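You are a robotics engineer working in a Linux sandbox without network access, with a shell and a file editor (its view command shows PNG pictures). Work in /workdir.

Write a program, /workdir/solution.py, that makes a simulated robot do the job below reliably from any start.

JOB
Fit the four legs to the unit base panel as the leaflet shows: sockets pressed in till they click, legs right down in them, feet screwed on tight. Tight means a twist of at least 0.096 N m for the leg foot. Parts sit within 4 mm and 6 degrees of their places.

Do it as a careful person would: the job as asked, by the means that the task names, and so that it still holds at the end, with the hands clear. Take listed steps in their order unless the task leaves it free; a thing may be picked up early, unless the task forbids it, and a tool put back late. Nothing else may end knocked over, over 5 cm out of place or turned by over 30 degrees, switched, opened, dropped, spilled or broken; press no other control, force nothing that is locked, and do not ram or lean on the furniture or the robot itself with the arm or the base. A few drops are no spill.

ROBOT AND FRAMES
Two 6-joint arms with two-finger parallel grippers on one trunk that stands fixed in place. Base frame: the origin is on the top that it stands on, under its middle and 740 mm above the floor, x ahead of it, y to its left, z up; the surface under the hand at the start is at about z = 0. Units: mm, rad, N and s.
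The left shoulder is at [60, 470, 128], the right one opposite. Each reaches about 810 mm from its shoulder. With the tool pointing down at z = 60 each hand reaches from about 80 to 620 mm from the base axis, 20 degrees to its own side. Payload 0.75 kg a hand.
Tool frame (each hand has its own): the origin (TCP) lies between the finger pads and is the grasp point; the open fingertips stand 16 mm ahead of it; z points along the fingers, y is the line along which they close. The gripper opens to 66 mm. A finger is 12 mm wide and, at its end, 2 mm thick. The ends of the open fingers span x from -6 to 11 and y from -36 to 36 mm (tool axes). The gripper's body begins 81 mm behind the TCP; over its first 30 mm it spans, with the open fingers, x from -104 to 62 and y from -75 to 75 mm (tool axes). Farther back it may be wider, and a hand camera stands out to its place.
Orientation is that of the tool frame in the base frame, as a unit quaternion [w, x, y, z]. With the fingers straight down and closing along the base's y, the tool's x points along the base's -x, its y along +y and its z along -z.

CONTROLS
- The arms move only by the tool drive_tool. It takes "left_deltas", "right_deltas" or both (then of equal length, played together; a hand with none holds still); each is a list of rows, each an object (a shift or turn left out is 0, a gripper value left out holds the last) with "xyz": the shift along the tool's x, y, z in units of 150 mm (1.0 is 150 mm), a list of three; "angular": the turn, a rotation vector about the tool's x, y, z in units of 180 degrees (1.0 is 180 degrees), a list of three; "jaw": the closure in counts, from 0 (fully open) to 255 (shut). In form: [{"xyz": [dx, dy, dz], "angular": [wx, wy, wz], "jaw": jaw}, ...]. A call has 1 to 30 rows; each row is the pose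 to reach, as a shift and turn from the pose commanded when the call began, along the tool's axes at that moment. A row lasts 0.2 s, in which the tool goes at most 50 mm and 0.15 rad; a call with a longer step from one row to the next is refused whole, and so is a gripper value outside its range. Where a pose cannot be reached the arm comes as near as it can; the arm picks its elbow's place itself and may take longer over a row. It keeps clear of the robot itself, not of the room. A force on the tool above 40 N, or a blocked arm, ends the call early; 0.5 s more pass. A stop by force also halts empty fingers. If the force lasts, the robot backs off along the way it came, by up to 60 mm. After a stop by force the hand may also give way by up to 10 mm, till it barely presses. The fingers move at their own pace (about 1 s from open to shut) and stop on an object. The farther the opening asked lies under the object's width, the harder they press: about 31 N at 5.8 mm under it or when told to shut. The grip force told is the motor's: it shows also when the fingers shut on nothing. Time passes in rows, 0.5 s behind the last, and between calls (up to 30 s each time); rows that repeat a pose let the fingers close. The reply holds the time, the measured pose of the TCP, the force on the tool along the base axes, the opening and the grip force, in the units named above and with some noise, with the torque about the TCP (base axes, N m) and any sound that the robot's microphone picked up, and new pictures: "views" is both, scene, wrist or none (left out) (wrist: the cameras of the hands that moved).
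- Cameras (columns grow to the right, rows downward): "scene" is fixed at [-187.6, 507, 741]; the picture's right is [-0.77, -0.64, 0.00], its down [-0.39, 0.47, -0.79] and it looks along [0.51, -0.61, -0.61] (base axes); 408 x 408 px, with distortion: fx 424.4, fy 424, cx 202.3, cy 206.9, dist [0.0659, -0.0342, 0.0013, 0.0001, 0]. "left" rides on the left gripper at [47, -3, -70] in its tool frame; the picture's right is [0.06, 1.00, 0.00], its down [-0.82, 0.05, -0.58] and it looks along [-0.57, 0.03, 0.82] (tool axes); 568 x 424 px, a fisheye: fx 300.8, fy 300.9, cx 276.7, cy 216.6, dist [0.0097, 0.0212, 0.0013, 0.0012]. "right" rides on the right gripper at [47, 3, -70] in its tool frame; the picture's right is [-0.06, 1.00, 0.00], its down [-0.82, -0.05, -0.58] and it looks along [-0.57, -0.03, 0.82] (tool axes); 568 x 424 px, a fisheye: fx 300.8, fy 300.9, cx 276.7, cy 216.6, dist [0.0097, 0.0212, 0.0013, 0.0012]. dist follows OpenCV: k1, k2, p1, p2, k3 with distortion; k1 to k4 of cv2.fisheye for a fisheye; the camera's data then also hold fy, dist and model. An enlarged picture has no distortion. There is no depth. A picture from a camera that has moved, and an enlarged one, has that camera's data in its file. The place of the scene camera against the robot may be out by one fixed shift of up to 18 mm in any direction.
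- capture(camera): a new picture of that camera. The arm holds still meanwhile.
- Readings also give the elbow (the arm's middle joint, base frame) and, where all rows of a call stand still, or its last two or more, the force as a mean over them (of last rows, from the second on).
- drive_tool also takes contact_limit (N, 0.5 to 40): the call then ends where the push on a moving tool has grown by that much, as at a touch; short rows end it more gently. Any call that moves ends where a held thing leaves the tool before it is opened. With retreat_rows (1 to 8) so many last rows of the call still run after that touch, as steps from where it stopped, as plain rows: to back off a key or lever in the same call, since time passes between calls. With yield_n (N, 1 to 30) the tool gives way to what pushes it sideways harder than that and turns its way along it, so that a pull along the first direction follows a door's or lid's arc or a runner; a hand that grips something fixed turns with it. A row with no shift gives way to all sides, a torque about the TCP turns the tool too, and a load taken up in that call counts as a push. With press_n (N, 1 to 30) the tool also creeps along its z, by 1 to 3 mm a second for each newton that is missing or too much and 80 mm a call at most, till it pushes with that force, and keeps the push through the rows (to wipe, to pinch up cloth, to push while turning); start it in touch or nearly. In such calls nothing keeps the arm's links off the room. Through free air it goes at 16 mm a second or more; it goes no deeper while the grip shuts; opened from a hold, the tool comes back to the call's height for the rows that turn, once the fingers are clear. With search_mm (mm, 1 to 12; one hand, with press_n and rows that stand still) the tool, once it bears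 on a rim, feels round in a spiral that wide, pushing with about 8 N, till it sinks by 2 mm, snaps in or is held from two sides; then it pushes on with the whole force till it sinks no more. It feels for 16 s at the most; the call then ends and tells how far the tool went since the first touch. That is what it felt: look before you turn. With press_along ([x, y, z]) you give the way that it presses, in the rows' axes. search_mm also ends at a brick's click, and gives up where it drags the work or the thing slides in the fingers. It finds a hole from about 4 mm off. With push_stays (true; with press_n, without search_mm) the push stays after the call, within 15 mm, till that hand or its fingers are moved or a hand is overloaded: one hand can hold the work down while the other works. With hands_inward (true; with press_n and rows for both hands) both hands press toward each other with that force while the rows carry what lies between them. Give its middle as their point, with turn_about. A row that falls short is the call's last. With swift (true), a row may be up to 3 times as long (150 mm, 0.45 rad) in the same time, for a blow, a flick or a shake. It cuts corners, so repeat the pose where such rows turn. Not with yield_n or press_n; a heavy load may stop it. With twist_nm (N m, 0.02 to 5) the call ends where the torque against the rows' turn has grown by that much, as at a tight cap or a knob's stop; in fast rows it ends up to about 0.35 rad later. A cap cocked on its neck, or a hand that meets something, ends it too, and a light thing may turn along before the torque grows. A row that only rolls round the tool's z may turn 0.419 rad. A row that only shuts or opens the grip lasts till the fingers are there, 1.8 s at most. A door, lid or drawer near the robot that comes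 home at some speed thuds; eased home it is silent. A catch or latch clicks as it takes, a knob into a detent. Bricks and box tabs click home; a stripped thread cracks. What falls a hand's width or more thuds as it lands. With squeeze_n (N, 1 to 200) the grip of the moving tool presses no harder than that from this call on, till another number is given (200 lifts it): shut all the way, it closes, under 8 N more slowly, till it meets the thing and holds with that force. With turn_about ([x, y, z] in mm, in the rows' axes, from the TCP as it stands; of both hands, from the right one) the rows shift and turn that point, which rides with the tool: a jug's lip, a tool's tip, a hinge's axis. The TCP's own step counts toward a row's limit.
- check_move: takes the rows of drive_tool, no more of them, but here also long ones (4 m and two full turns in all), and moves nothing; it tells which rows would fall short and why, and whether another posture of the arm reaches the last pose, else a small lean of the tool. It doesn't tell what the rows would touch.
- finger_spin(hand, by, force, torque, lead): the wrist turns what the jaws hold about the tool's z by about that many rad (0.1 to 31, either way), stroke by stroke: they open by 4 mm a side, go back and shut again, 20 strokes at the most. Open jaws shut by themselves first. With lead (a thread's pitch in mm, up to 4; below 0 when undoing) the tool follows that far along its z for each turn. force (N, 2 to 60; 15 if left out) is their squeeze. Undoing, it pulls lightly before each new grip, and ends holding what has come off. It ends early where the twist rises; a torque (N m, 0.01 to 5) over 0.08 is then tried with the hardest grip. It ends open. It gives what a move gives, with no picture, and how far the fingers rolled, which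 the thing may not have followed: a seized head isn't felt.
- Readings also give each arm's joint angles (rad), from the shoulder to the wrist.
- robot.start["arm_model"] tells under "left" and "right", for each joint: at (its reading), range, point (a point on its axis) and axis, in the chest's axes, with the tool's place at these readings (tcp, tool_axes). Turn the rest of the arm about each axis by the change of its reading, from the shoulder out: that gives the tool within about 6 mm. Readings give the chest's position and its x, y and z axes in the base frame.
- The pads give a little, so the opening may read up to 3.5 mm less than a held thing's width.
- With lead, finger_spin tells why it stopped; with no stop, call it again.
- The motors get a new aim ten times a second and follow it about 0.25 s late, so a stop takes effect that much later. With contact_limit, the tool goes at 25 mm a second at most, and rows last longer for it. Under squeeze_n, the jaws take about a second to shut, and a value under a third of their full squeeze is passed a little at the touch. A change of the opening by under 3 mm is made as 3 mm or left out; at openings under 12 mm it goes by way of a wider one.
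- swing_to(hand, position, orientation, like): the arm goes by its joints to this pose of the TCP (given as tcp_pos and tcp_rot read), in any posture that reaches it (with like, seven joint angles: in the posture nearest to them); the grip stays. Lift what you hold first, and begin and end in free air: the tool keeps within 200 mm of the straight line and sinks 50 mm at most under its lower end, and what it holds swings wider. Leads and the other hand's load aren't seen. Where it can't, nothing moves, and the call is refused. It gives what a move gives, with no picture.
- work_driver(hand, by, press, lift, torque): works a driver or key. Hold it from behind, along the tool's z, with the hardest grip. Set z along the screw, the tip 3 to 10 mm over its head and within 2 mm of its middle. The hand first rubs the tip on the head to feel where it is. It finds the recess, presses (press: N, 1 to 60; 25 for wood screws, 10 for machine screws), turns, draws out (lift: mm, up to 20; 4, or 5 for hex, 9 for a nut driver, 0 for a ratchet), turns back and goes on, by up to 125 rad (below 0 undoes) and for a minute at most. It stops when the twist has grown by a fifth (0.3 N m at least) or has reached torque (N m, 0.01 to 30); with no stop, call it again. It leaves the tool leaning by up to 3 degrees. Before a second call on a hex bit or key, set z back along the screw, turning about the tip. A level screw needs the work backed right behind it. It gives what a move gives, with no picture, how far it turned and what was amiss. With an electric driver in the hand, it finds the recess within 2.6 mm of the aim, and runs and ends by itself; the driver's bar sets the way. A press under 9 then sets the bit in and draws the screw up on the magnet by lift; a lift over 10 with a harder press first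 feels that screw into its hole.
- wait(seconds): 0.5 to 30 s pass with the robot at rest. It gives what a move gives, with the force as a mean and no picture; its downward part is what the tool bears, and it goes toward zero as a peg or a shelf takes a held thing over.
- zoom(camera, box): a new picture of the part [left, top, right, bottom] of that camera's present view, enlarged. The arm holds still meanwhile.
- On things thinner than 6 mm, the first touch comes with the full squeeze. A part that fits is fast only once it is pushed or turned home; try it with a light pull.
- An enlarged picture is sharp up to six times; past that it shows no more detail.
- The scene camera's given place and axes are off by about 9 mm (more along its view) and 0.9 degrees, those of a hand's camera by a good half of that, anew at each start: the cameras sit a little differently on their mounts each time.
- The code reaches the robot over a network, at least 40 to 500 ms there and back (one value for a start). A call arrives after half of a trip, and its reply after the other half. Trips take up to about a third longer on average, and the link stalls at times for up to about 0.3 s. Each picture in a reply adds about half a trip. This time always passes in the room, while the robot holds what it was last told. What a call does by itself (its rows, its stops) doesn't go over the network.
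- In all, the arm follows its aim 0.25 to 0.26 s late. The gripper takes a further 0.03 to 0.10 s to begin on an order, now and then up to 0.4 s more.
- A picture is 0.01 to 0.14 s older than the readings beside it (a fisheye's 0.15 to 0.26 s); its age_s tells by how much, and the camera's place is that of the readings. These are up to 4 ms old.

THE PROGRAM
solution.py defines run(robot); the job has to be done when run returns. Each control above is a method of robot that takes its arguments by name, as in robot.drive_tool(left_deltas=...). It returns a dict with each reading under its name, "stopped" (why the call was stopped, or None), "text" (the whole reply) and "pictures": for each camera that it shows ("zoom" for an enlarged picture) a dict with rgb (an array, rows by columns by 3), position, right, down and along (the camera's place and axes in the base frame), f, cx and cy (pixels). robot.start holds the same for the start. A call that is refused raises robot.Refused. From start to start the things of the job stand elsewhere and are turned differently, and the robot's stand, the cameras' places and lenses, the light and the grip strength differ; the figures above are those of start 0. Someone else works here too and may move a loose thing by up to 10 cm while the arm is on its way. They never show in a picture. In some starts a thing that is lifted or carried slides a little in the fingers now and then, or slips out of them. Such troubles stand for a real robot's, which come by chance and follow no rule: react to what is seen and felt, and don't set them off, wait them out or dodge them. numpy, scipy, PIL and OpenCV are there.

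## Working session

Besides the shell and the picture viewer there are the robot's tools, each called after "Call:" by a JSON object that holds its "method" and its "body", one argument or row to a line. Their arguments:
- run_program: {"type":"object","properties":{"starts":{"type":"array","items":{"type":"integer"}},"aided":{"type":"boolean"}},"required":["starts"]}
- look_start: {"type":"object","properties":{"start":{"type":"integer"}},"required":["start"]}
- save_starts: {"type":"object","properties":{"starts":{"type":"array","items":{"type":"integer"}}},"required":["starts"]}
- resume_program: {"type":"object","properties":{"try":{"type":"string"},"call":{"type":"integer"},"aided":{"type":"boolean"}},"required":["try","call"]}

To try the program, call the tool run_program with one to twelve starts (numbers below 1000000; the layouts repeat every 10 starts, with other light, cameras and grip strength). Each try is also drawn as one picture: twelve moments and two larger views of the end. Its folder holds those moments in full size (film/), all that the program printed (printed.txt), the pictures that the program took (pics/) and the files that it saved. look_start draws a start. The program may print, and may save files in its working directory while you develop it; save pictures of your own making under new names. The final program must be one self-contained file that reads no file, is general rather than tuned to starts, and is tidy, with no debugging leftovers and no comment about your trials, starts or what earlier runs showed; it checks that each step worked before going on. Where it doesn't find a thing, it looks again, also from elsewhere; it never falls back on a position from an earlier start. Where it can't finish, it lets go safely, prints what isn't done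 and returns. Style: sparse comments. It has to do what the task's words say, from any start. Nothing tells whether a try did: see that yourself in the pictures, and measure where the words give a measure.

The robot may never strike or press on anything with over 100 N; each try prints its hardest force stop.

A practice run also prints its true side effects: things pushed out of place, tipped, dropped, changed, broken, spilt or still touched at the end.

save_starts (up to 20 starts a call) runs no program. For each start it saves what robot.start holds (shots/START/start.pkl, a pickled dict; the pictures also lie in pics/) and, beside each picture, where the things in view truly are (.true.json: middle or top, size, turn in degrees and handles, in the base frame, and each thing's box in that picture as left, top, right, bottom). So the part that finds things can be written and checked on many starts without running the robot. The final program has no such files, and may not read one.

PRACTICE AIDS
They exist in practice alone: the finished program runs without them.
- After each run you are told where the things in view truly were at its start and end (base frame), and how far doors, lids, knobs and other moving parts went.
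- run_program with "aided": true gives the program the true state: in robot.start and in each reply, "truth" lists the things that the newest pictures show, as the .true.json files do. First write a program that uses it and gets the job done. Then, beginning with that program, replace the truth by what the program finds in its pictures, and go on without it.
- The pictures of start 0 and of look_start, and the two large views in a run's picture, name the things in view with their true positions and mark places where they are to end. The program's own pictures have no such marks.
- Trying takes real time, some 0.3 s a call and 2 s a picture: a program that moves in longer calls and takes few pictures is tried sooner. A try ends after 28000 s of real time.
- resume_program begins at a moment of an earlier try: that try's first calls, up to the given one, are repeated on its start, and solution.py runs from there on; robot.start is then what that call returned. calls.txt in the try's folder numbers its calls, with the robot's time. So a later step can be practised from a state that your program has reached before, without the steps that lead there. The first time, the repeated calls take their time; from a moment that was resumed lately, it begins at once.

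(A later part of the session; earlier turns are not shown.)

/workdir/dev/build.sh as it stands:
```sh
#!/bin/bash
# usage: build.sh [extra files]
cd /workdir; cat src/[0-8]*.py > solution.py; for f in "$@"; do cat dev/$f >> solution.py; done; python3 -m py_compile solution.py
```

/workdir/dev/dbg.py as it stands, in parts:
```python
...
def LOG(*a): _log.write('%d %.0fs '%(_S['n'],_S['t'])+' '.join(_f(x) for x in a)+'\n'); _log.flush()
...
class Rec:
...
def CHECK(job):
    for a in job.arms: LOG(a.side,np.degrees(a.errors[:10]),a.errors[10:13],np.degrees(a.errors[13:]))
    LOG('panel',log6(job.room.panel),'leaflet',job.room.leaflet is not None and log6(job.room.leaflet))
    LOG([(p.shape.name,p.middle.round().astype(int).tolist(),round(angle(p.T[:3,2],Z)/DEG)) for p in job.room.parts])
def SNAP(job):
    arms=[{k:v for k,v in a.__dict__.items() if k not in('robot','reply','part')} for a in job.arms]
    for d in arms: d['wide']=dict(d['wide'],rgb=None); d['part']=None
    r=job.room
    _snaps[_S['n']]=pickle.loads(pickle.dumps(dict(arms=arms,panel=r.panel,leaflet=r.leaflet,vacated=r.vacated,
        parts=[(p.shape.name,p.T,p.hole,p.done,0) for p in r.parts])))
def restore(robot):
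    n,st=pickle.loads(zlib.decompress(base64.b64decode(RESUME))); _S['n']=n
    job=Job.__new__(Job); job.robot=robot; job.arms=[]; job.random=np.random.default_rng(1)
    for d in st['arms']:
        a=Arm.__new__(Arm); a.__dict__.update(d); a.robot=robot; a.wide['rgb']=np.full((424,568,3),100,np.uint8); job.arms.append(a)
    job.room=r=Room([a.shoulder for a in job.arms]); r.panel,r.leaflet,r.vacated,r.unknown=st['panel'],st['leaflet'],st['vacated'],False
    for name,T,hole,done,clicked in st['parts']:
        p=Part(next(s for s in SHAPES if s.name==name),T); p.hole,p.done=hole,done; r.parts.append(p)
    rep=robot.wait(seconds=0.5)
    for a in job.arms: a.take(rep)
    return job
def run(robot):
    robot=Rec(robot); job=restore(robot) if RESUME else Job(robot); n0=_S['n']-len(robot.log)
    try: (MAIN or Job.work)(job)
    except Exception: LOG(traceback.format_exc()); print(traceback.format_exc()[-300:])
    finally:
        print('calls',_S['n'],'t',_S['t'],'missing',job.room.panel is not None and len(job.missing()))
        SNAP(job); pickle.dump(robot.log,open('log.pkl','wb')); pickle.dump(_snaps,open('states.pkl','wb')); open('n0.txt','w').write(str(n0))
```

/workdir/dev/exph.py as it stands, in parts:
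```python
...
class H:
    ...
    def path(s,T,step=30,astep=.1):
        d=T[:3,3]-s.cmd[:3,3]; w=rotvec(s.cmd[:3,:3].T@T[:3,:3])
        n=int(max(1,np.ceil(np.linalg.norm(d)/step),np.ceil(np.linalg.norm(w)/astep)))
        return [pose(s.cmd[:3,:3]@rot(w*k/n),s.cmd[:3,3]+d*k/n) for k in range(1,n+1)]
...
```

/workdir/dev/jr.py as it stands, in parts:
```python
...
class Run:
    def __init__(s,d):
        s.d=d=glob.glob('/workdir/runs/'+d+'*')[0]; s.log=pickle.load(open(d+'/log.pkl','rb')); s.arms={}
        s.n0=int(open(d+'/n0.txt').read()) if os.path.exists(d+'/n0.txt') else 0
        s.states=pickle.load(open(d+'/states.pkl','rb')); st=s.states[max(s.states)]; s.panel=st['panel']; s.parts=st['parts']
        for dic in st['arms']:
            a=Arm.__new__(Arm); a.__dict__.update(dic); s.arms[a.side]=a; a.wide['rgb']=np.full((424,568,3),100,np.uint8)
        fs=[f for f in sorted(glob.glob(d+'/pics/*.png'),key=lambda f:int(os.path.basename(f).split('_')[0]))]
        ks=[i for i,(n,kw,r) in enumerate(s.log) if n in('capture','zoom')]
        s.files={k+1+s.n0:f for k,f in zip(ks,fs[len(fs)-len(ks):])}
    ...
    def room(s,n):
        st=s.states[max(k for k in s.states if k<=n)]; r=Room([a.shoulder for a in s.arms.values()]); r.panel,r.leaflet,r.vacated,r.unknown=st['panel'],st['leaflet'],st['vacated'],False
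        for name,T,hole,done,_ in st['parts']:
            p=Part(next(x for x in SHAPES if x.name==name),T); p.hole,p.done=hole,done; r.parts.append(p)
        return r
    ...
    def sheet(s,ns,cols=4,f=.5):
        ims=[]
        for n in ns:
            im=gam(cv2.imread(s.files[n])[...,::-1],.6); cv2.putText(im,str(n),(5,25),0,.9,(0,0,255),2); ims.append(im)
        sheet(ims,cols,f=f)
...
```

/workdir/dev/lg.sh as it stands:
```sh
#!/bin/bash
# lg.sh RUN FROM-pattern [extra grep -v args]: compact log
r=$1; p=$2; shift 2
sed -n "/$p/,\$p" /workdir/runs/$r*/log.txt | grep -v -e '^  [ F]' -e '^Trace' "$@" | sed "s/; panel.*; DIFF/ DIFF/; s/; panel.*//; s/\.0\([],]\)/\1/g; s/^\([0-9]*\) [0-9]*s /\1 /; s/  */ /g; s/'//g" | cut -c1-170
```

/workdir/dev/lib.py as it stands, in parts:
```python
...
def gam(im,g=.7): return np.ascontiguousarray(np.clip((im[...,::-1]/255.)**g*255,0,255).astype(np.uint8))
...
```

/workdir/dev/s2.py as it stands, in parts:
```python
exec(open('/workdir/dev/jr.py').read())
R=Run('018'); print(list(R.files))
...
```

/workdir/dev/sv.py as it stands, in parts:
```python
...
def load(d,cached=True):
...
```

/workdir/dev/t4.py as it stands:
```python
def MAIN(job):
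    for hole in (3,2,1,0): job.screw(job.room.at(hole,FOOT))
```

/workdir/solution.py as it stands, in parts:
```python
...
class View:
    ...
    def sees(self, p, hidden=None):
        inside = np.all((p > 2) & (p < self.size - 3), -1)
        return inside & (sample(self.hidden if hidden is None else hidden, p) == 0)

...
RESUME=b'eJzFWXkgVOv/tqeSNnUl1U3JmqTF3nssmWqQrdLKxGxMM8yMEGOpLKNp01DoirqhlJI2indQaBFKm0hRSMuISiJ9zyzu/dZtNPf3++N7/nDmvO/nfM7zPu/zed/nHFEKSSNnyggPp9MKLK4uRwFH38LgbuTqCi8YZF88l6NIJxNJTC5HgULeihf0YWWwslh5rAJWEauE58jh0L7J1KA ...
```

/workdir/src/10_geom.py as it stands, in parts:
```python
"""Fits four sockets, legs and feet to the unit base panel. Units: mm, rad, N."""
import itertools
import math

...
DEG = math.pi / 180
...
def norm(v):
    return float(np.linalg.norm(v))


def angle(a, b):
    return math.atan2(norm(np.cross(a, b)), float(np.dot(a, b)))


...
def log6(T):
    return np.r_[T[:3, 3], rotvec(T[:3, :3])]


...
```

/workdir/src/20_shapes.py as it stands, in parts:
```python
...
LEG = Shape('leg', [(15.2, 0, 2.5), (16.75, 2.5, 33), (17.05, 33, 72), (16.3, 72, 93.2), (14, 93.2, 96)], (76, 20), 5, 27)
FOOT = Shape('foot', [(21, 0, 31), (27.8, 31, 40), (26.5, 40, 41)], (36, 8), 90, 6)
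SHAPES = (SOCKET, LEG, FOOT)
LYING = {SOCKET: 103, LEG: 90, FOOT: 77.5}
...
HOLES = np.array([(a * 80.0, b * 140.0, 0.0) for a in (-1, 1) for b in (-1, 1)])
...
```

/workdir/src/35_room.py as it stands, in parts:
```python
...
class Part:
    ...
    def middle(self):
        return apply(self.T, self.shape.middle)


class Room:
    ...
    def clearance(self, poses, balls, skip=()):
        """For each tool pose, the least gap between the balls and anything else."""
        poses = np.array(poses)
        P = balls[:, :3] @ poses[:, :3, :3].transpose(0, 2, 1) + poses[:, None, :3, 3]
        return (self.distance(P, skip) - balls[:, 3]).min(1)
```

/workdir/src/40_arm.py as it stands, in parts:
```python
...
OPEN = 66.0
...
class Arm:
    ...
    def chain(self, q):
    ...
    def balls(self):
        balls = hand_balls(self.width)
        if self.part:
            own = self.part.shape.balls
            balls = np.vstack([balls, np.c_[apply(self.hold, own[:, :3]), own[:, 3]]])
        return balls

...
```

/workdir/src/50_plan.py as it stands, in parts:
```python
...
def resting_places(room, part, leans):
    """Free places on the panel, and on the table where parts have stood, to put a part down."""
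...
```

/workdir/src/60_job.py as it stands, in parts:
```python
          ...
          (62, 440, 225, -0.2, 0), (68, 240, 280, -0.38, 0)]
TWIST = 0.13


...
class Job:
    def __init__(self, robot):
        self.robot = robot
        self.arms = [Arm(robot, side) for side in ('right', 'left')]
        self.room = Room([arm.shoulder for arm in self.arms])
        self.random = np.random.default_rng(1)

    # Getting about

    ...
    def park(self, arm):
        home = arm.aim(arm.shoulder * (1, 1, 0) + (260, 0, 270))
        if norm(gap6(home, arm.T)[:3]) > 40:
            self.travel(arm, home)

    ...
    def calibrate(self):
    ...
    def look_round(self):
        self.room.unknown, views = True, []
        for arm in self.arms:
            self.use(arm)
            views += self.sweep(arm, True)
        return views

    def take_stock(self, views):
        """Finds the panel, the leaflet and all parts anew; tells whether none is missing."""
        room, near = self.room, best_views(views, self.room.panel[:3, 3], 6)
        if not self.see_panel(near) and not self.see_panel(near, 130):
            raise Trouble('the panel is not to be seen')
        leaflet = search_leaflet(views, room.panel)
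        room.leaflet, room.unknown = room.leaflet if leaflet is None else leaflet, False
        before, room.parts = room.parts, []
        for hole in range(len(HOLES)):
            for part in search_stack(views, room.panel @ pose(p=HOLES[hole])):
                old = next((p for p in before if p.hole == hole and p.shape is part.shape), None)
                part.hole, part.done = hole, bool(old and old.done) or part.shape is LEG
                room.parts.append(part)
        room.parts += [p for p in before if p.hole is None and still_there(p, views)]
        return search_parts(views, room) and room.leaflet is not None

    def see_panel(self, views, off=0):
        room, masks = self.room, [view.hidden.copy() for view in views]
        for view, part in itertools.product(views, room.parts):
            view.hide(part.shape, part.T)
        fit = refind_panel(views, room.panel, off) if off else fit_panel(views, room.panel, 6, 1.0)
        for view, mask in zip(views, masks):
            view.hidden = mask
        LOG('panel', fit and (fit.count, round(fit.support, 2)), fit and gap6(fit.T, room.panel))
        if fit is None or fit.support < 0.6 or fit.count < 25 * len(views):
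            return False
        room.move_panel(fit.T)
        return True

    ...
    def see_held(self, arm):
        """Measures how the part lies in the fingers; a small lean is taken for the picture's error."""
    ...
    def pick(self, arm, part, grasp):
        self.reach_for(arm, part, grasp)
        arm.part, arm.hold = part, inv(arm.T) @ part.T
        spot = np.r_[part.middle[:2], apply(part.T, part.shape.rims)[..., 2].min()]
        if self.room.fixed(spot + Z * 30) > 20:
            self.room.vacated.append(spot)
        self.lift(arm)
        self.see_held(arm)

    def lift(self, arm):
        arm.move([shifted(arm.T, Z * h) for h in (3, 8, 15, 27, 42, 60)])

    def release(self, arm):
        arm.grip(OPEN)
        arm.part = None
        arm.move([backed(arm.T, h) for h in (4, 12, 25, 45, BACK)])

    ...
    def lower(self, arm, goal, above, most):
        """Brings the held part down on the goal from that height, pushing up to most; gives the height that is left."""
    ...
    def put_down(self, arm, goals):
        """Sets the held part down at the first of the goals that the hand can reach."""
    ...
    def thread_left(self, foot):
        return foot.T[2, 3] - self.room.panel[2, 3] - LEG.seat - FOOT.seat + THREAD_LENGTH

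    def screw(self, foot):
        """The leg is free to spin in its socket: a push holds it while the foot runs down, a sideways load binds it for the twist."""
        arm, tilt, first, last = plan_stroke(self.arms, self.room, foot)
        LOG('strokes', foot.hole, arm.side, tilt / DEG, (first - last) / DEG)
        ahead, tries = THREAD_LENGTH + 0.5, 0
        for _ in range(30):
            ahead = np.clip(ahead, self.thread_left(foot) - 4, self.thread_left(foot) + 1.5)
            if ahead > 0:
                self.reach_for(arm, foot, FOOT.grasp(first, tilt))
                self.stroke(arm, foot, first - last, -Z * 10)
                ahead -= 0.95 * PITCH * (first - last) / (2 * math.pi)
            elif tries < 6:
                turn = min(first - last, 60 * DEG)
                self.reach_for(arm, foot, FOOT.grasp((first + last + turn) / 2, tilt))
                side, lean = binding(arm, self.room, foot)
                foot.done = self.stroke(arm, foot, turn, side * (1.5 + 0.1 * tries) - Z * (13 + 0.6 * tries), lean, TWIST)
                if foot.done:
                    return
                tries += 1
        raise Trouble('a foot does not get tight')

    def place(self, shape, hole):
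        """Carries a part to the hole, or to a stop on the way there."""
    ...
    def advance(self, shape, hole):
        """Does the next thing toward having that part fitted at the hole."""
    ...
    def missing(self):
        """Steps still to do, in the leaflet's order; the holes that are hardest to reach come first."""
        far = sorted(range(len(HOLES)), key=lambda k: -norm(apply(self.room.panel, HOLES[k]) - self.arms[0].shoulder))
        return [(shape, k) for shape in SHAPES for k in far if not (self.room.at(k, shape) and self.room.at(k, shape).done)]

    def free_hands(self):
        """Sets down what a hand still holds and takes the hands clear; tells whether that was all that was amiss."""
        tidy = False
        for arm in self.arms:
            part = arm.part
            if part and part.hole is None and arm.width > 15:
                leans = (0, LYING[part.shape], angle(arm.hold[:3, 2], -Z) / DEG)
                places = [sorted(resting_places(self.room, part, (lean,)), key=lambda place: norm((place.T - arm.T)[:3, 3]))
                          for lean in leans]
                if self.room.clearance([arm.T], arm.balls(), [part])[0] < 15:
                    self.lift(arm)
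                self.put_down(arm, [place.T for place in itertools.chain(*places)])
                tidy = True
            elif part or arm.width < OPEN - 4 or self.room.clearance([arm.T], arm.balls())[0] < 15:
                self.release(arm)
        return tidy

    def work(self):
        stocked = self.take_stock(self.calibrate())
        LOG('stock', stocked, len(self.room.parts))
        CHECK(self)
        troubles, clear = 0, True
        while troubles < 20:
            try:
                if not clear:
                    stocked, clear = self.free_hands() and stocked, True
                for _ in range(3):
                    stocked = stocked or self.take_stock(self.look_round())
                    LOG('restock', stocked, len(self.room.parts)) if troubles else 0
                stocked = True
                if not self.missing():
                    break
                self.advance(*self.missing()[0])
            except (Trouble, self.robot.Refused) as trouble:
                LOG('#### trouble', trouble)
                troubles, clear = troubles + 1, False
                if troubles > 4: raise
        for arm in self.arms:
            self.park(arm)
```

```bash
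cd /workdir; python3 - <<'E'
p='src/60_job.py'; s=open(p).read()
s=s.replace("turn = min(first - last, 60 * DEG)","turn = 50 * DEG").replace("elif tries < 6:","elif tries < 4:")
s=s.replace("side * (1.5 + 0.1 * tries) - Z * (13 + 0.6 * tries)","side * (1.5 + 0.15 * tries) - Z * (13 + tries)")
s=s.replace('''                part.hole, part.done = hole, bool(old and old.done) or part.shape is LEG
''','''                part.hole, part.done = hole, bool(old and old.done) or part.shape is LEG
                part.done &= part.shape is not FOOT or self.thread_left(part) < 3.5
''')
s=s.replace('''                self.see_held(arm)
                self.lower(arm, goal @ turn, 8, 0)''','''                with contextlib.suppress(Trouble):
                    self.see_held(arm)
                self.lower(arm, goal @ turn, 8, 0)''')
a=s.index("    def free_hands")
s=s[:a]+'''    def free_hands(self):
        """Sets down what a hand still holds and takes the hands clear."""
        for arm in self.arms:
            part = arm.part
            if part and part.hole is None and arm.width > 15:
                leans = (0, LYING[part.shape], angle(arm.hold[:3, 2], -Z) / DEG)
                places = [sorted(resting_places(self.room, part, (lean,)), key=lambda place: norm((place.T - arm.T)[:3, 3]))
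                          for lean in leans]
                if self.room.clearance([arm.T], arm.balls(), [part])[0] < 15:
                    self.lift(arm)
                self.put_down(arm, [place.T for place in itertools.chain(*places)])
            elif part or arm.width < OPEN - 4 or self.room.clearance([arm.T], arm.balls())[0] < 15:
                self.release(arm)

    def survey(self, views=None):
        for _ in range(3):
            complete = self.take_stock(views or self.look_round())
            CHECK(self)
            if complete:
                return
            views = None

    def work(self):
        """Works on till a fresh look round shows nothing left to do; after any trouble it looks round, too."""
        views = self.calibrate()
        for _ in range(ROUNDS):
            try:
                self.free_hands()
                self.survey(views)
                if not self.missing():
                    return
                for _ in range(40):
                    if self.missing():
                        self.advance(*self.missing()[0])
            except self.troubles as trouble:
                print('Trouble:', trouble)
                LOG('#### trouble', trouble)
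            views = None

    def withdraw(self):
        for step in [self.free_hands] + [lambda arm=arm: self.park(arm) for arm in self.arms]:
            with contextlib.suppress(*self.troubles):
                step()
'''
s=s.replace('''        self.random = np.random.default_rng(1)
''','''        self.random = np.random.default_rng(1)
        self.troubles = (Trouble, robot.Refused, np.linalg.LinAlgError)
''')
s=s.replace("TWIST = 0.13\n","TWIST, ROUNDS = 0.13, 16\n")
open(p,'w').write(s)
p='src/10_geom.py'; s=open(p).read()
s=s.replace("import itertools\n","import contextlib\nimport itertools\n")
open(p,'w').write(s)
open('src/70_run.py','w').write('''

def run(robot):
    job = Job(robot)
    try:
        job.work()
    except job.troubles as trouble:
        print('Stopped:', trouble)
    job.withdraw()
    undone = [shape for shape, hole in job.missing()] if job.room.panel is not None else list(SHAPES) * len(HOLES)
    for shape in SHAPES:
        if shape in undone:
            print(f'Not done: {shape.name} at {undone.count(shape)} of the {len(HOLES)} holes.')
    if not undone:
        print('All sockets, legs and feet are fitted.')
''')
p='dev/dbg.py'; s=open(p).read()
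a=s.index("def run(robot):")
s=s[:a]+'''_run=run
def run(robot):
    global Job,ROUNDS
    ROUNDS=7
    robot=Rec(robot); job=restore(robot) if RESUME else Job(robot); n0=_S['n']-len(robot.log)
    try:
        if MAIN: MAIN(job)
        else:
            if RESUME:
                job.calibrate=lambda: None; first=[1]; sv=job.survey
                job.survey=lambda v=None: first.pop() if first else sv(v)
            Job=lambda r: job; _run(robot)
    except Exception: LOG(traceback.format_exc()); print(traceback.format_exc()[-200:])
    finally:
        SNAP(job); pickle.dump(robot.log,open('log.pkl','wb')); pickle.dump(_snaps,open('states.pkl','wb')); open('n0.txt','w').write(str(n0))
'''
s=s.replace("job.random=np.random.default_rng(1)","job.random=np.random.default_rng(1); job.troubles=(Trouble,robot.Refused,np.linalg.LinAlgError)")
s=s.replace('''    for a in job.arms: LOG(a.side,np.degrees(a.errors[:10]),a.errors[10:13],np.degrees(a.errors[13:]))
    LOG('panel',log6(job.room.panel),'leaflet',job.room.leaflet is not None and log6(job.room.leaflet))
    LOG([(p.shape.name,p.middle.round().astype(int).tolist(),round(angle(p.T[:3,2],Z)/DEG)) for p in job.room.parts])''','''    LOG('STOCK',len(job.room.parts),'panel',log6(job.room.panel)[[0,1,5]]*[1,1,57.3],'leaflet',job.room.leaflet is not None,
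        ' '.join('%s%d%s'%(p.shape.name[0],p.hole,'+' if p.done else '-') if p.hole is not None else '%s(%d,%d,%d|%d)'%(p.shape.name[0],*p.middle,angle(p.T[:3,2],Z)/DEG) for p in job.room.parts))
    SNAP(job)''')
open(p,'w').write(s)
E
sed -i "s/LOG('panel', fit and (fit.count, round(fit.support, 2))/LOG('panel', fit and fit.count, fit and fit.support/" src/60_job.py
dev/build.sh dbg.py
```

```text
(no output)
```

Call:
{"method": "run_program", "body": {
  "starts": [1,2,3,6,7],
  "aided": true
}}

```text
start 1: the program ran to its end; ended at 1667 s after 1259 calls; force stops 0; side effects: none; picture: runs/024_start1/film.png
truly, at the start (base frame, mm): unit leg middle [252.0, -438.0, 48.0], turned 76.0 degrees; unit leg middle [337.0, -387.0, 48.0], turned -113.0 degrees; unit leg middle [412.0, -398.0, 48.0], turned 125.0 degrees; unit leg middle [453.0, -471.0, 48.0], turned -70.0 degrees; leg socket middle [483.0, 222.0, 22.0], turned -99.0 degrees; leg foot middle [135.0, -345.0, 21.0], turned 62.0 degrees; leg socket middle [483.0, 141.0, 22.0], turned 5.0 degrees; leg foot middle [218.0, -217.0, 21.0], turned 174.0 degrees; leg socket middle [275.0, 213.0, 22.0], turned -97.0 degrees; leg foot middle [551.0, -507.0, 21.0], turned 157.0 degrees; leg socket middle [338.0, 138.0, 28.0], turned -90.0 degrees; leg foot middle [338.0, -520.0, 21.0], turned -51.0 degrees; unit base panel middle [400.0, -150.0, 9.0], turned -90.0 degrees
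truly, at the end (base frame, mm): unit leg middle [317.0, -292.0, 71.0], turned 29.0 degrees; unit leg middle [478.0, -12.0, 71.0], turned 134.0 degrees; unit leg middle [318.0, -11.0, 71.0], turned 14.0 degrees; unit leg middle [476.0, -293.0, 71.0], turned -150.0 degrees; leg socket middle [478.0, -12.0, 28.0], turned -150.0 degrees; leg foot middle [317.0, -292.0, 122.0], turned -65.0 degrees; leg socket middle [476.0, -292.0, 28.0], turned -73.0 degrees; leg foot middle [318.0, -11.0, 122.0], turned 22.0 degrees; leg socket middle [316.0, -291.0, 28.0], turned 0.0 degrees; leg foot middle [478.0, -12.0, 122.0], turned 54.0 degrees; leg socket middle [318.0, -11.0, 28.0], turned -106.0 degrees; leg foot middle [476.0, -293.0, 122.0], turned -122.0 degrees; unit base panel middle [397.0, -152.0, 9.0], turned -90.0 degrees
All sockets, legs and feet are fitted.

start 2: the program ran to its end; ended at 2108 s after 1223 calls; force stops 1, the hardest at 47 N; side effects: none; picture: runs/024_start2/film.png
truly, at the start (base frame, mm): unit leg middle [227.0, -432.0, 48.0], turned -118.0 degrees; unit leg middle [355.0, -399.0, 48.0], turned 173.0 degrees; unit leg middle [426.0, -377.0, 48.0], turned -100.0 degrees; unit leg middle [604.0, -337.0, 48.0], turned -77.0 degrees; leg socket middle [422.0, 222.0, 28.0], turned -90.0 degrees; leg foot middle [202.0, -580.0, 21.0], turned 84.0 degrees; leg socket middle [422.0, 138.0, 28.0], turned -90.0 degrees; leg foot middle [139.0, -276.0, 21.0], turned -113.0 degrees; leg socket middle [192.0, 240.0, 22.0], turned -131.0 degrees; leg foot middle [459.0, -481.0, 21.0], turned 156.0 degrees; leg socket middle [338.0, 138.0, 28.0], turned -90.0 degrees; leg foot middle [434.0, -619.0, 21.0], turned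 -167.0 degrees; unit base panel middle [400.0, -150.0, 9.0], turned -90.0 degrees; leaflet middle [698.0, -58.0, 133.0], turned -97.0 degrees
truly, at the end (base frame, mm): unit leg middle [319.0, -297.0, 71.0], turned 12.0 degrees; unit leg middle [328.0, -17.0, 71.0], turned -28.0 degrees; unit leg middle [479.0, -302.0, 71.0], turned 171.0 degrees; unit leg middle [488.0, -22.0, 71.0], turned 151.0 degrees; leg socket middle [488.0, -22.0, 28.0], turned -120.0 degrees; leg foot middle [319.0, -297.0, 122.0], turned 45.0 degrees; leg socket middle [328.0, -17.0, 28.0], turned -115.0 degrees; leg foot middle [479.0, -302.0, 122.0], turned 96.0 degrees; leg socket middle [320.0, -297.0, 28.0], turned 77.0 degrees; leg foot middle [488.0, -22.0, 122.0], turned -96.0 degrees; leg socket middle [479.0, -302.0, 28.0], turned 116.0 degrees; leg foot middle [328.0, -17.0, 122.0], turned 21.0 degrees; unit base panel middle [404.0, -159.0, 9.0], turned -92.0 degrees
All sockets, legs and feet are fitted.

start 3: the program ran to its end; ended at 1698 s after 1239 calls; force stops 0; side effects: none; picture: runs/024_start3/film.png
truly, at the start (base frame, mm): unit leg middle [165.0, -298.0, 48.0], turned -123.0 degrees; unit leg middle [380.0, -447.0, 48.0], turned -68.0 degrees; unit leg middle [415.0, -386.0, 48.0], turned 92.0 degrees; unit leg middle [490.0, -405.0, 48.0], turned -150.0 degrees; leg socket middle [528.0, 110.0, 22.0], turned 168.0 degrees; leg foot middle [198.0, -459.0, 21.0], turned 25.0 degrees; leg socket middle [422.0, 138.0, 28.0], turned -90.0 degrees; leg foot middle [705.0, -360.0, 21.0], turned 14.0 degrees; leg socket middle [338.0, 222.0, 28.0], turned -90.0 degrees; leg foot middle [401.0, -577.0, 21.0], turned -80.0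 degrees; leg socket middle [338.0, 138.0, 28.0], turned -90.0 degrees; leg foot middle [670.0, -554.0, 21.0], turned 111.0 degrees; unit base panel middle [400.0, -150.0, 9.0], turned -90.0 degrees
truly, at the end (base frame, mm): unit leg middle [317.0, -290.0, 71.0], turned 125.0 degrees; unit leg middle [478.0, -10.0, 71.0], turned 161.0 degrees; unit leg middle [477.0, -290.0, 71.0], turned -4.0 degrees; unit leg middle [318.0, -9.0, 71.0], turned 7.0 degrees; leg socket middle [478.0, -10.0, 28.0], turned 145.0 degrees; leg foot middle [317.0, -290.0, 122.0], turned 5.0 degrees; leg socket middle [318.0, -9.0, 28.0], turned -114.0 degrees; leg foot middle [477.0, -290.0, 122.0], turned -104.0 degrees; leg socket middle [317.0, -289.0, 28.0], turned -132.0 degrees; leg foot middle [318.0, -9.0, 122.0], turned 113.0 degrees; leg socket middle [477.0, -290.0, 28.0], turned 115.0 degrees; leg foot middle [478.0, -10.0, 122.0], turned 6.0 degrees; unit base panel middle [397.0, -150.0, 9.0], turned -90.0 degrees
All sockets, legs and feet are fitted.

start 6: the program ran to its end; ended at 1783 s after 1231 calls; force stops 0; side effects: none; picture: runs/024_start6/film.png
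truly, at the start (base frame, mm): unit leg middle [134.0, -322.0, 48.0], turned -169.0 degrees; unit leg middle [351.0, -395.0, 48.0], turned -82.0 degrees; unit leg middle [505.0, -333.0, 48.0], turned 151.0 degrees; unit leg middle [572.0, -308.0, 48.0], turned -151.0 degrees; leg socket middle [445.0, 339.0, 22.0], turned -98.0 degrees; leg foot middle [493.0, -436.0, 21.0], turned 91.0 degrees; leg socket middle [461.0, 130.0, 22.0], turned 169.0 degrees; leg foot middle [217.0, -371.0, 21.0], turned 28.0 degrees; leg socket middle [153.0, 149.0, 22.0], turned -20.0 degrees; leg foot middle [297.0, -518.0, 21.0], turned -110.0 degrees; leg socket middle [266.0, 180.0, 22.0], turned 128.0 degrees; leg foot middle [494.0, -559.0, 21.0], turned -135.0 degrees; unit base panel middle [400.0, -100.0, 9.0], turned -90.0 degrees
truly, at the end (base frame, mm): unit leg middle [311.0, -246.0, 71.0], turned -94.0 degrees; unit leg middle [462.0, 39.0, 71.0], turned 32.0 degrees; unit leg middle [471.0, -241.0, 71.0], turned 54.0 degrees; unit leg middle [303.0, 34.0, 71.0], turned 149.0 degrees; leg socket middle [311.0, -246.0, 28.0], turned -156.0 degrees; leg foot middle [471.0, -241.0, 122.0], turned 15.0 degrees; leg socket middle [462.0, 39.0, 28.0], turned -160.0 degrees; leg foot middle [311.0, -246.0, 122.0], turned -37.0 degrees; leg socket middle [302.0, 34.0, 28.0], turned 46.0 degrees; leg foot middle [462.0, 39.0, 122.0], turned -58.0 degrees; leg socket middle [471.0, -241.0, 28.0], turned 157.0 degrees; leg foot middle [303.0, 34.0, 122.0], turned -172.0 degrees
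All sockets, legs and feet are fitted.

start 7: the program ran to its end; ended at 1862 s after 1242 calls; force stops 2, the hardest at 44 N; side effects: none; picture: runs/024_start7/film.png
truly, at the start (base frame, mm): unit leg middle [61.0, -328.0, 48.0], turned -172.0 degrees; unit leg middle [269.0, -408.0, 48.0], turned 168.0 degrees; unit leg middle [384.0, -418.0, 48.0], turned -102.0 degrees; unit leg middle [439.0, -407.0, 48.0], turned -96.0 degrees; leg socket middle [372.0, 222.0, 28.0], turned -90.0 degrees; leg foot middle [241.0, -530.0, 21.0], turned 90.0 degrees; leg socket middle [372.0, 138.0, 28.0], turned -90.0 degrees; leg foot middle [152.0, -230.0, 21.0], turned -56.0 degrees; leg socket middle [164.0, 198.0, 22.0], turned 167.0 degrees; leg foot middle [487.0, -497.0, 21.0], turned -47.0 degrees; leg socket middle [288.0, 138.0, 28.0], turned -90.0 degrees; leg foot middle [350.0, -642.0, 21.0], turned 95.0 degrees
truly, at the end (base frame, mm): unit leg middle [274.0, -282.0, 71.0], turned 128.0 degrees; unit leg middle [434.0, -280.0, 71.0], turned 174.0 degrees; unit leg middle [431.0, 0.0, 71.0], turned -78.0 degrees; unit leg middle [271.0, -1.0, 71.0], turned -40.0 degrees; leg socket middle [271.0, -2.0, 28.0], turned -118.0 degrees; leg foot middle [241.0, -530.0, 21.0], turned 90.0 degrees; leg socket middle [431.0, 0.0, 28.0], turned -98.0 degrees; leg foot middle [152.0, -230.0, 21.0], turned -56.0 degrees; leg socket middle [274.0, -282.0, 28.0], turned -76.0 degrees; leg foot middle [431.0, 0.0, 127.0], turned 163.0 degrees; leg socket middle [434.0, -280.0, 28.0], turned -137.0 degrees; leg foot middle [350.0, -642.0, 21.0], turned 95.0 degrees; unit base panel middle [353.0, -141.0, 9.0], turned -89.0 degrees
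Trouble: the hand cannot turn the foot
Trouble: the hand cannot turn the foot
Trouble: the hand cannot turn the foot
Trouble: the hand cannot turn the foot
Trouble: the hand cannot turn the foot
Trouble: the hand cannot turn the foot
Trouble: the hand cannot turn the foot
Not done: foot at 4 of the 4 holes.
```

```bash
cd /workdir; cat > dev/dg.py <<'E'
import sys,glob,re
for d in sorted(sum([glob.glob('/workdir/runs/%s*'%a) for a in sys.argv[1:]],[])):
    L=open(d+'/log.txt').read().split('\n'); print('==',d.split('/')[-1],L[-2].split()[:2])
    feet=[]; weak=[]; eng=None; carries=0; slides=[]; prev=''
    for l in L:
        w=l.split()
        if len(w)<3 or not w[0].isdigit(): continue
        k=w[2]
        if k=='----': carries+=1; prev='carry'
        if k=='truth' and w[3]=='placed' and 'DIFF' in l: eng=int(w[-1])
        if k=='strokes': feet.append(dict(h=w[3]+w[4][0],t=int(float(w[5])),s=int(float(w[6])),n=0,k=0,eng=eng,e=None,mz=''))
        if k=='stroke':
            f=feet[-1]; f['n']+=1
            if '-10.]' not in l: f['k']+=1; f['mz']=re.search(r'(True|False) (\S+) q6 (\S+)',l).group(0).replace('True','T').replace('False','F').replace(' q6 ','/')
        if k=='truth' and w[3]=='stroke' and 'DIFF' in l and feet[-1]['eng'] is not None: feet[-1]['e']=(int(w[-1])-feet[-1]['eng']+180)%360-180
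        if k=='see':
            g=[float(x) for x in re.findall(r'-?\d+\.\d*',l.split('[')[1])]
            if float(w[5])<0.75: weak.append('%s:%s %s/%s'%(w[0],w[3],w[4],w[5]))
            if max(map(abs,g[:3]))>6 or max(map(abs,g[3:5]))>5: slides.append('%s:%s%s %.0fmm %.0fdeg'%(w[0],'held ' if prev=='held' else '',w[3],sum(x*x for x in g[:3])**.5,sum(x*x for x in g[3:5])**.5))
        if k=='####' or (k=='!' and 'snap' not in l and 'torque grew' not in l): print('  ',w[0],' '.join(w[2:]).replace('drive_tool ','').replace('stopped in ','')[:105])
        prev=k
    print('   carries',carries,'|',' | '.join('%(h)s t%(t)d s%(s)d n%(n)d k%(k)d short=%(e)s %(mz)s'%f for f in feet[:6]))
    if weak: print('   weak',', '.join(weak[:8]))
    if slides: print('   moved',', '.join(slides[:8]))
E
python3 dev/dg.py 024
```

```text
== 024_start1 ['1258', '1662s']
   carries 14 | 3r t50 s120 n11 k1 short=-1 T 0.43/45 | 1r t30 s170 n8 k1 short=0 T 0.24/31 | 2r t0 s190 n7 k1 short=0 T 0.20/38 | 0r t0 s190 n7 k1 short=1 T 0.54/50
   weak 385:leg 96/0.60, 1045:foot 80/0.71, 1056:foot 47/0.73
   moved 219:held socket 3mm 7deg, 286:held socket 3mm 9deg, 385:held leg 12mm 11deg, 389:held leg 16mm 15deg, 1056:held foot 11mm 20deg
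== 024_start2 ['1222', '2102s']
   204 ! row 3 (right hand): the force on the tool passed its limit at 47 N (the readings are from after the sto
   carries 13 | 3r t50 s120 n11 k1 short=0 T 0.54/66 | 1r t30 s160 n9 k1 short=0 T 0.23/34 | 2r t0 s190 n7 k1 short=0 T 0.25/45 | 0r t0 s190 n7 k1 short=1 T 0.44/52
   weak 191:socket 94/0.64, 466:foot 76/0.72
   moved 191:held socket 12mm 2deg, 206:held socket 9mm 10deg, 277:held socket 2mm 12deg
== 024_start3 ['1238', '1692s']
   carries 13 | 3r t50 s120 n11 k1 short=0 T 0.59/57 | 1r t20 s160 n9 k1 short=1 T 0.27/31 | 2r t0 s190 n7 k1 short=0 T 0.35/41 | 0r t0 s190 n7 k1 short=1 T 0.25/51
   weak 193:socket 91/0.64, 216:socket 88/0.57, 301:leg 145/0.72, 546:foot 109/0.74, 1022:foot 81/0.74, 1033:foot 51/0.70
   moved 193:held socket 6mm 7deg, 197:held socket 11mm 4deg, 216:held socket 15mm 2deg, 277:held socket 5mm 14deg, 1033:held foot 6mm 10deg
== 024_start6 ['1230', '1777s']
   carries 14 | 3l t50 s130 n10 k1 short=1 T 0.49/-41 | 1l t0 s190 n7 k1 short=0 T 0.08/-30 | 2r t0 s190 n7 k1 short=0 T 0.46/49 | 0r t0 s190 n7 k1 short=0 T 0.22/39
   weak 347:leg 105/0.62, 719:foot 76/0.73
   moved 222:held socket 2mm 10deg, 293:held socket 2mm 9deg
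== 024_start7 ['1239', '1853s']
   136 ! row 8 (left hand): the force on the tool passed its limit at 40 N (the readings are from after the stop
   473 #### trouble the hand cannot turn the foot
   672 #### trouble the hand cannot turn the foot
   797 #### trouble the hand cannot turn the foot
   997 #### trouble the hand cannot turn the foot
   1089 #### trouble the hand cannot turn the foot
   1164 #### trouble the hand cannot turn the foot
   1239 #### trouble the hand cannot turn the foot
   carries 9 | 3r t50 s140 n0 k0 short=None  | 3r t50 s140 n0 k0 short=None  | 3l t50 s140 n3 k0 short=-55  | 3r t50 s140 n0 k0 short=None  | 3r t50 s140 n1 k0 short=166  | 3r t50 s140 n0 k0 short=None 
   weak 278:leg 137/0.69, 1156:foot 111/0.74
   moved 119:held socket 6mm 0deg, 250:held socket 2mm 6deg, 273:socket 8mm 0deg
```

```bash
cd /workdir; python3 - <<'E'
exec(open('/workdir/dev/jr.py').read())
ims=[]
for r,ns in (('024_start1',(385,389,1045,1056)),('024_start3',(193,197,216,1033)),('024_start2',(191,206,277,466))):
    R=Run(r)
    for n in ns:
        im=gam(cv2.imread(R.files[n])[...,::-1],.6); cv2.putText(im,r[-1]+':'+str(n),(5,35),0,1.2,(0,0,255),2); ims.append(im)
sheet(ims,4,f=.5)
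E
dev/lg.sh 024_start2 '^17[0-9] .*carry' | head -26 | cut -c1-140;  dev/lg.sh 024_start7 '^12[0-9] .*over' | head -12 | cut -c1-140
```

```text
173 ---- carry socket 2 right [342.6 142.5 26.3] 45.00 False
177 see socket 115 0.88 [-2. -2.3 1.1 -0.1 -0. -0. ]
184 at [-1.9 0.4 -1.5 -0.5 0.3 0.4]
188 held 92 94 [ 0.2 0.7 -0.2 1.2 -0.9 -0.1]
188 see socket 92 0.89 [ 1.3 -0.2 1.5 0.1 -0.1 0. ]
191 held 41 94 [-0.1 -0.2 0.7 -2.1 -0.3 0. ]
191 see socket 94 0.64 [ 0.6 -6.9 9.6 -2.1 -0.3 0. ]
192 panel 105 0.81 [ 1.7 -1.7 1.1 -0.1 -0.1 0.3]
199 over [-0.9 0.8 -7.1 0.8 0.5 0.1]
200 truth over socket [481, -282, 40] y120 t0
201 sunk 0 22.77
202 sunk 3 19.71
203 sunk 6 17.18
204 ! drive_tool stopped in row 3 (right hand): the force on the tool passed its limit at 47 N (the readings are from after the stop); the c
206 held 51 100 [-1. 1.7 -2.2 9.5 1.5 0.2]
206 see socket 100 0.75 [-0.3 7.7 -4.2 9.5 1.5 0.2]
211 held 109 109 [-0. 0. 0.1 -0.2 0. 0. ]
211 see socket 109 0.80 [ 0.3 0.1 0.3 -0.1 0. 0. ]
212 panel 133 0.99 [-0.8 -0.2 0.1 0. 0. 0.2]
219 over [ 1.2 0.4 0.7 0.1 0. -0.3]
220 truth over socket [479, -287, 42] y123 t1
221 sunk 0 6.99
222 sunk 0 2.32
223 sunk 0 2.22
224 sunk 3 1.71
225 ! drive_tool heard: snap
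127 over [ 0.7 0.1 2.1 -0.3 0.4 0.2]
128 truth over socket [428, -10, 43] y-100 t2
129 sunk 0 9.84
130 sunk 0 6.74
131 sunk 3 3.28
132 sunk 3 2.95
133 sunk 6 0.83
134 press 19 True None [ -0. 1.6 -12.9 0.4 -0.1 0.3]
135 press 25 True None [ 0.2 2.3 -13.8 0.4 0.1 0.2]
136 ! drive_tool stopped in row 8 (left hand): the force on the tool passed its limit at 40 N (the readings are from after the stop); the co
136 press 30 False stopped in row 8 (left hand): the force on the tool passed its limit at 40 N (the readings are from after the stop); the 
140 see socket 111 0.99 [-1.5 4. 0.6 -0.2 -0.1 -0. ]
```

View /workdir/v/z.png

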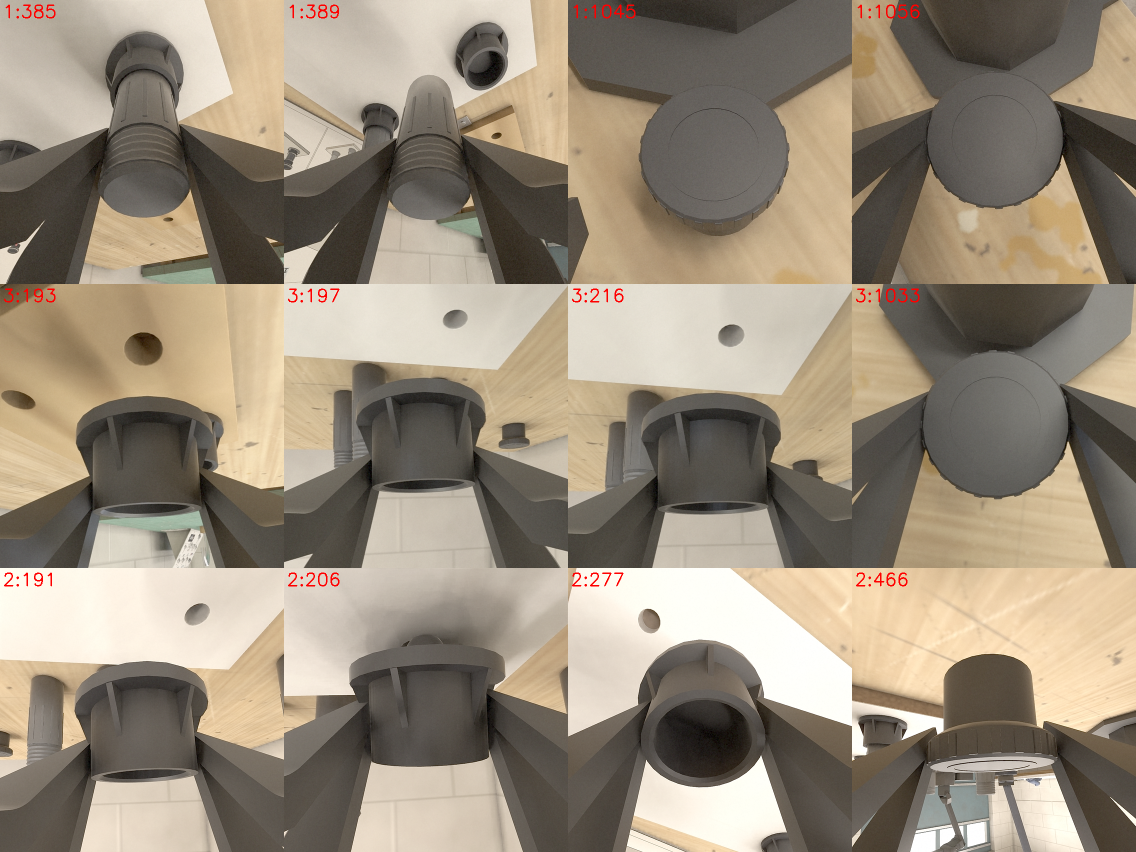

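```bash
cd /workdir; cat > dev/replay.py <<'E'
# replays a run with its own solution.py and records the inputs of the close-up fits
import sys,os,glob,pickle,json,base64,zlib,cv2,numpy as np
d=glob.glob('/workdir/runs/'+sys.argv[1]+'*')[0]; os.chdir('/tmp'); ns={}
exec(compile(open(d+'/solution.py').read(),'sol','exec'),ns)
log=pickle.load(open(d+'/log.pkl','rb')); st=pickle.load(open(d+'/states.pkl','rb')); n0=min(st)
fs=sorted(glob.glob(d+'/pics/*.png'),key=lambda f:int(os.path.basename(f).split('_')[0])); ks=[i for i,(n,kw,r) in enumerate(log) if n in('capture','zoom')]
files=dict(zip(ks,fs[len(fs)-len(ks):]))
class End(BaseException): pass
class Rb:
    Refused=KeyError; start={'truth':any('truth' in r for _,_,r in log[:3])}; i=n0; first=True
    def __getattr__(s,name):
        def call(**kw):
            if s.first:
                s.first=False; out={}
                for _,_,r in log[:n0]: out.update(r)
                return out
            if s.i>=len(log) or log[s.i][0]!=name: raise End()
            r=dict(log[s.i][2])
            if s.i in files:
                f=files[s.i]; pic=json.load(open(f[:-4]+'.json')); pic['rgb']=cv2.imread(f)[...,::-1]; pic.setdefault('f',pic.get('fx'))
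                r['pictures']={'zoom' if name=='zoom' else kw['camera']:pic}
            s.i+=1; ns['_S']['n']=s.i; return r
        return call
rb=Rb(); ns['RESUME']=base64.b64encode(zlib.compress(pickle.dumps((n0,st[n0])))); job=ns['restore'](rb); out=[]
J=ns['Job']
def rec(kind,arm,part,args):
    out.append(dict(kind=kind,shape=part.shape.name,T=(arm.T@arm.hold if kind=='held' else part.T).copy(),hold=arm.hold,hole=part.hole,args=args,
        others=[(p.shape.name,p.T.copy(),p.hole) for p in job.room.parts if p is not part]))
sh,sp,ac=J.see_held,J.see_part,J.accept
J.see_held=lambda s,a:(rec('held',a,a.part,()),sh(s,a))[1]
J.see_part=lambda s,a,p,*x:(rec('part',a,p,x),sp(s,a,p,*x))[1]
def accept(s,p,f): out[-1].update(n=rb.i,fit=f.T,count=f.count,support=f.support); ac(s,p,f)
J.accept=accept
try:
    while job.missing(): job.advance(*job.missing()[0])
except (End,ns['Trouble']) as e: print('ended',rb.i,repr(e))
pickle.dump([o for o in out if 'n' in o],open(d+'/sees.pkl','wb')); print(d,len(out),rb.i,len(log))
E
(python3 dev/replay.py 024_start1; python3 dev/replay.py 024_start2; python3 dev/replay.py 024_start7) & (python3 dev/replay.py 024_start3; python3 dev/replay.py 024_start6); wait
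```

```text
/workdir/runs/024_start3 95 1176 1239
/workdir/runs/024_start1 98 1196 1259
/workdir/runs/024_start6 96 1168 1231
/workdir/runs/024_start2 95 1160 1223
ended 473 Trouble('the hand cannot turn the foot')
/workdir/runs/024_start7 44 473 1242
```

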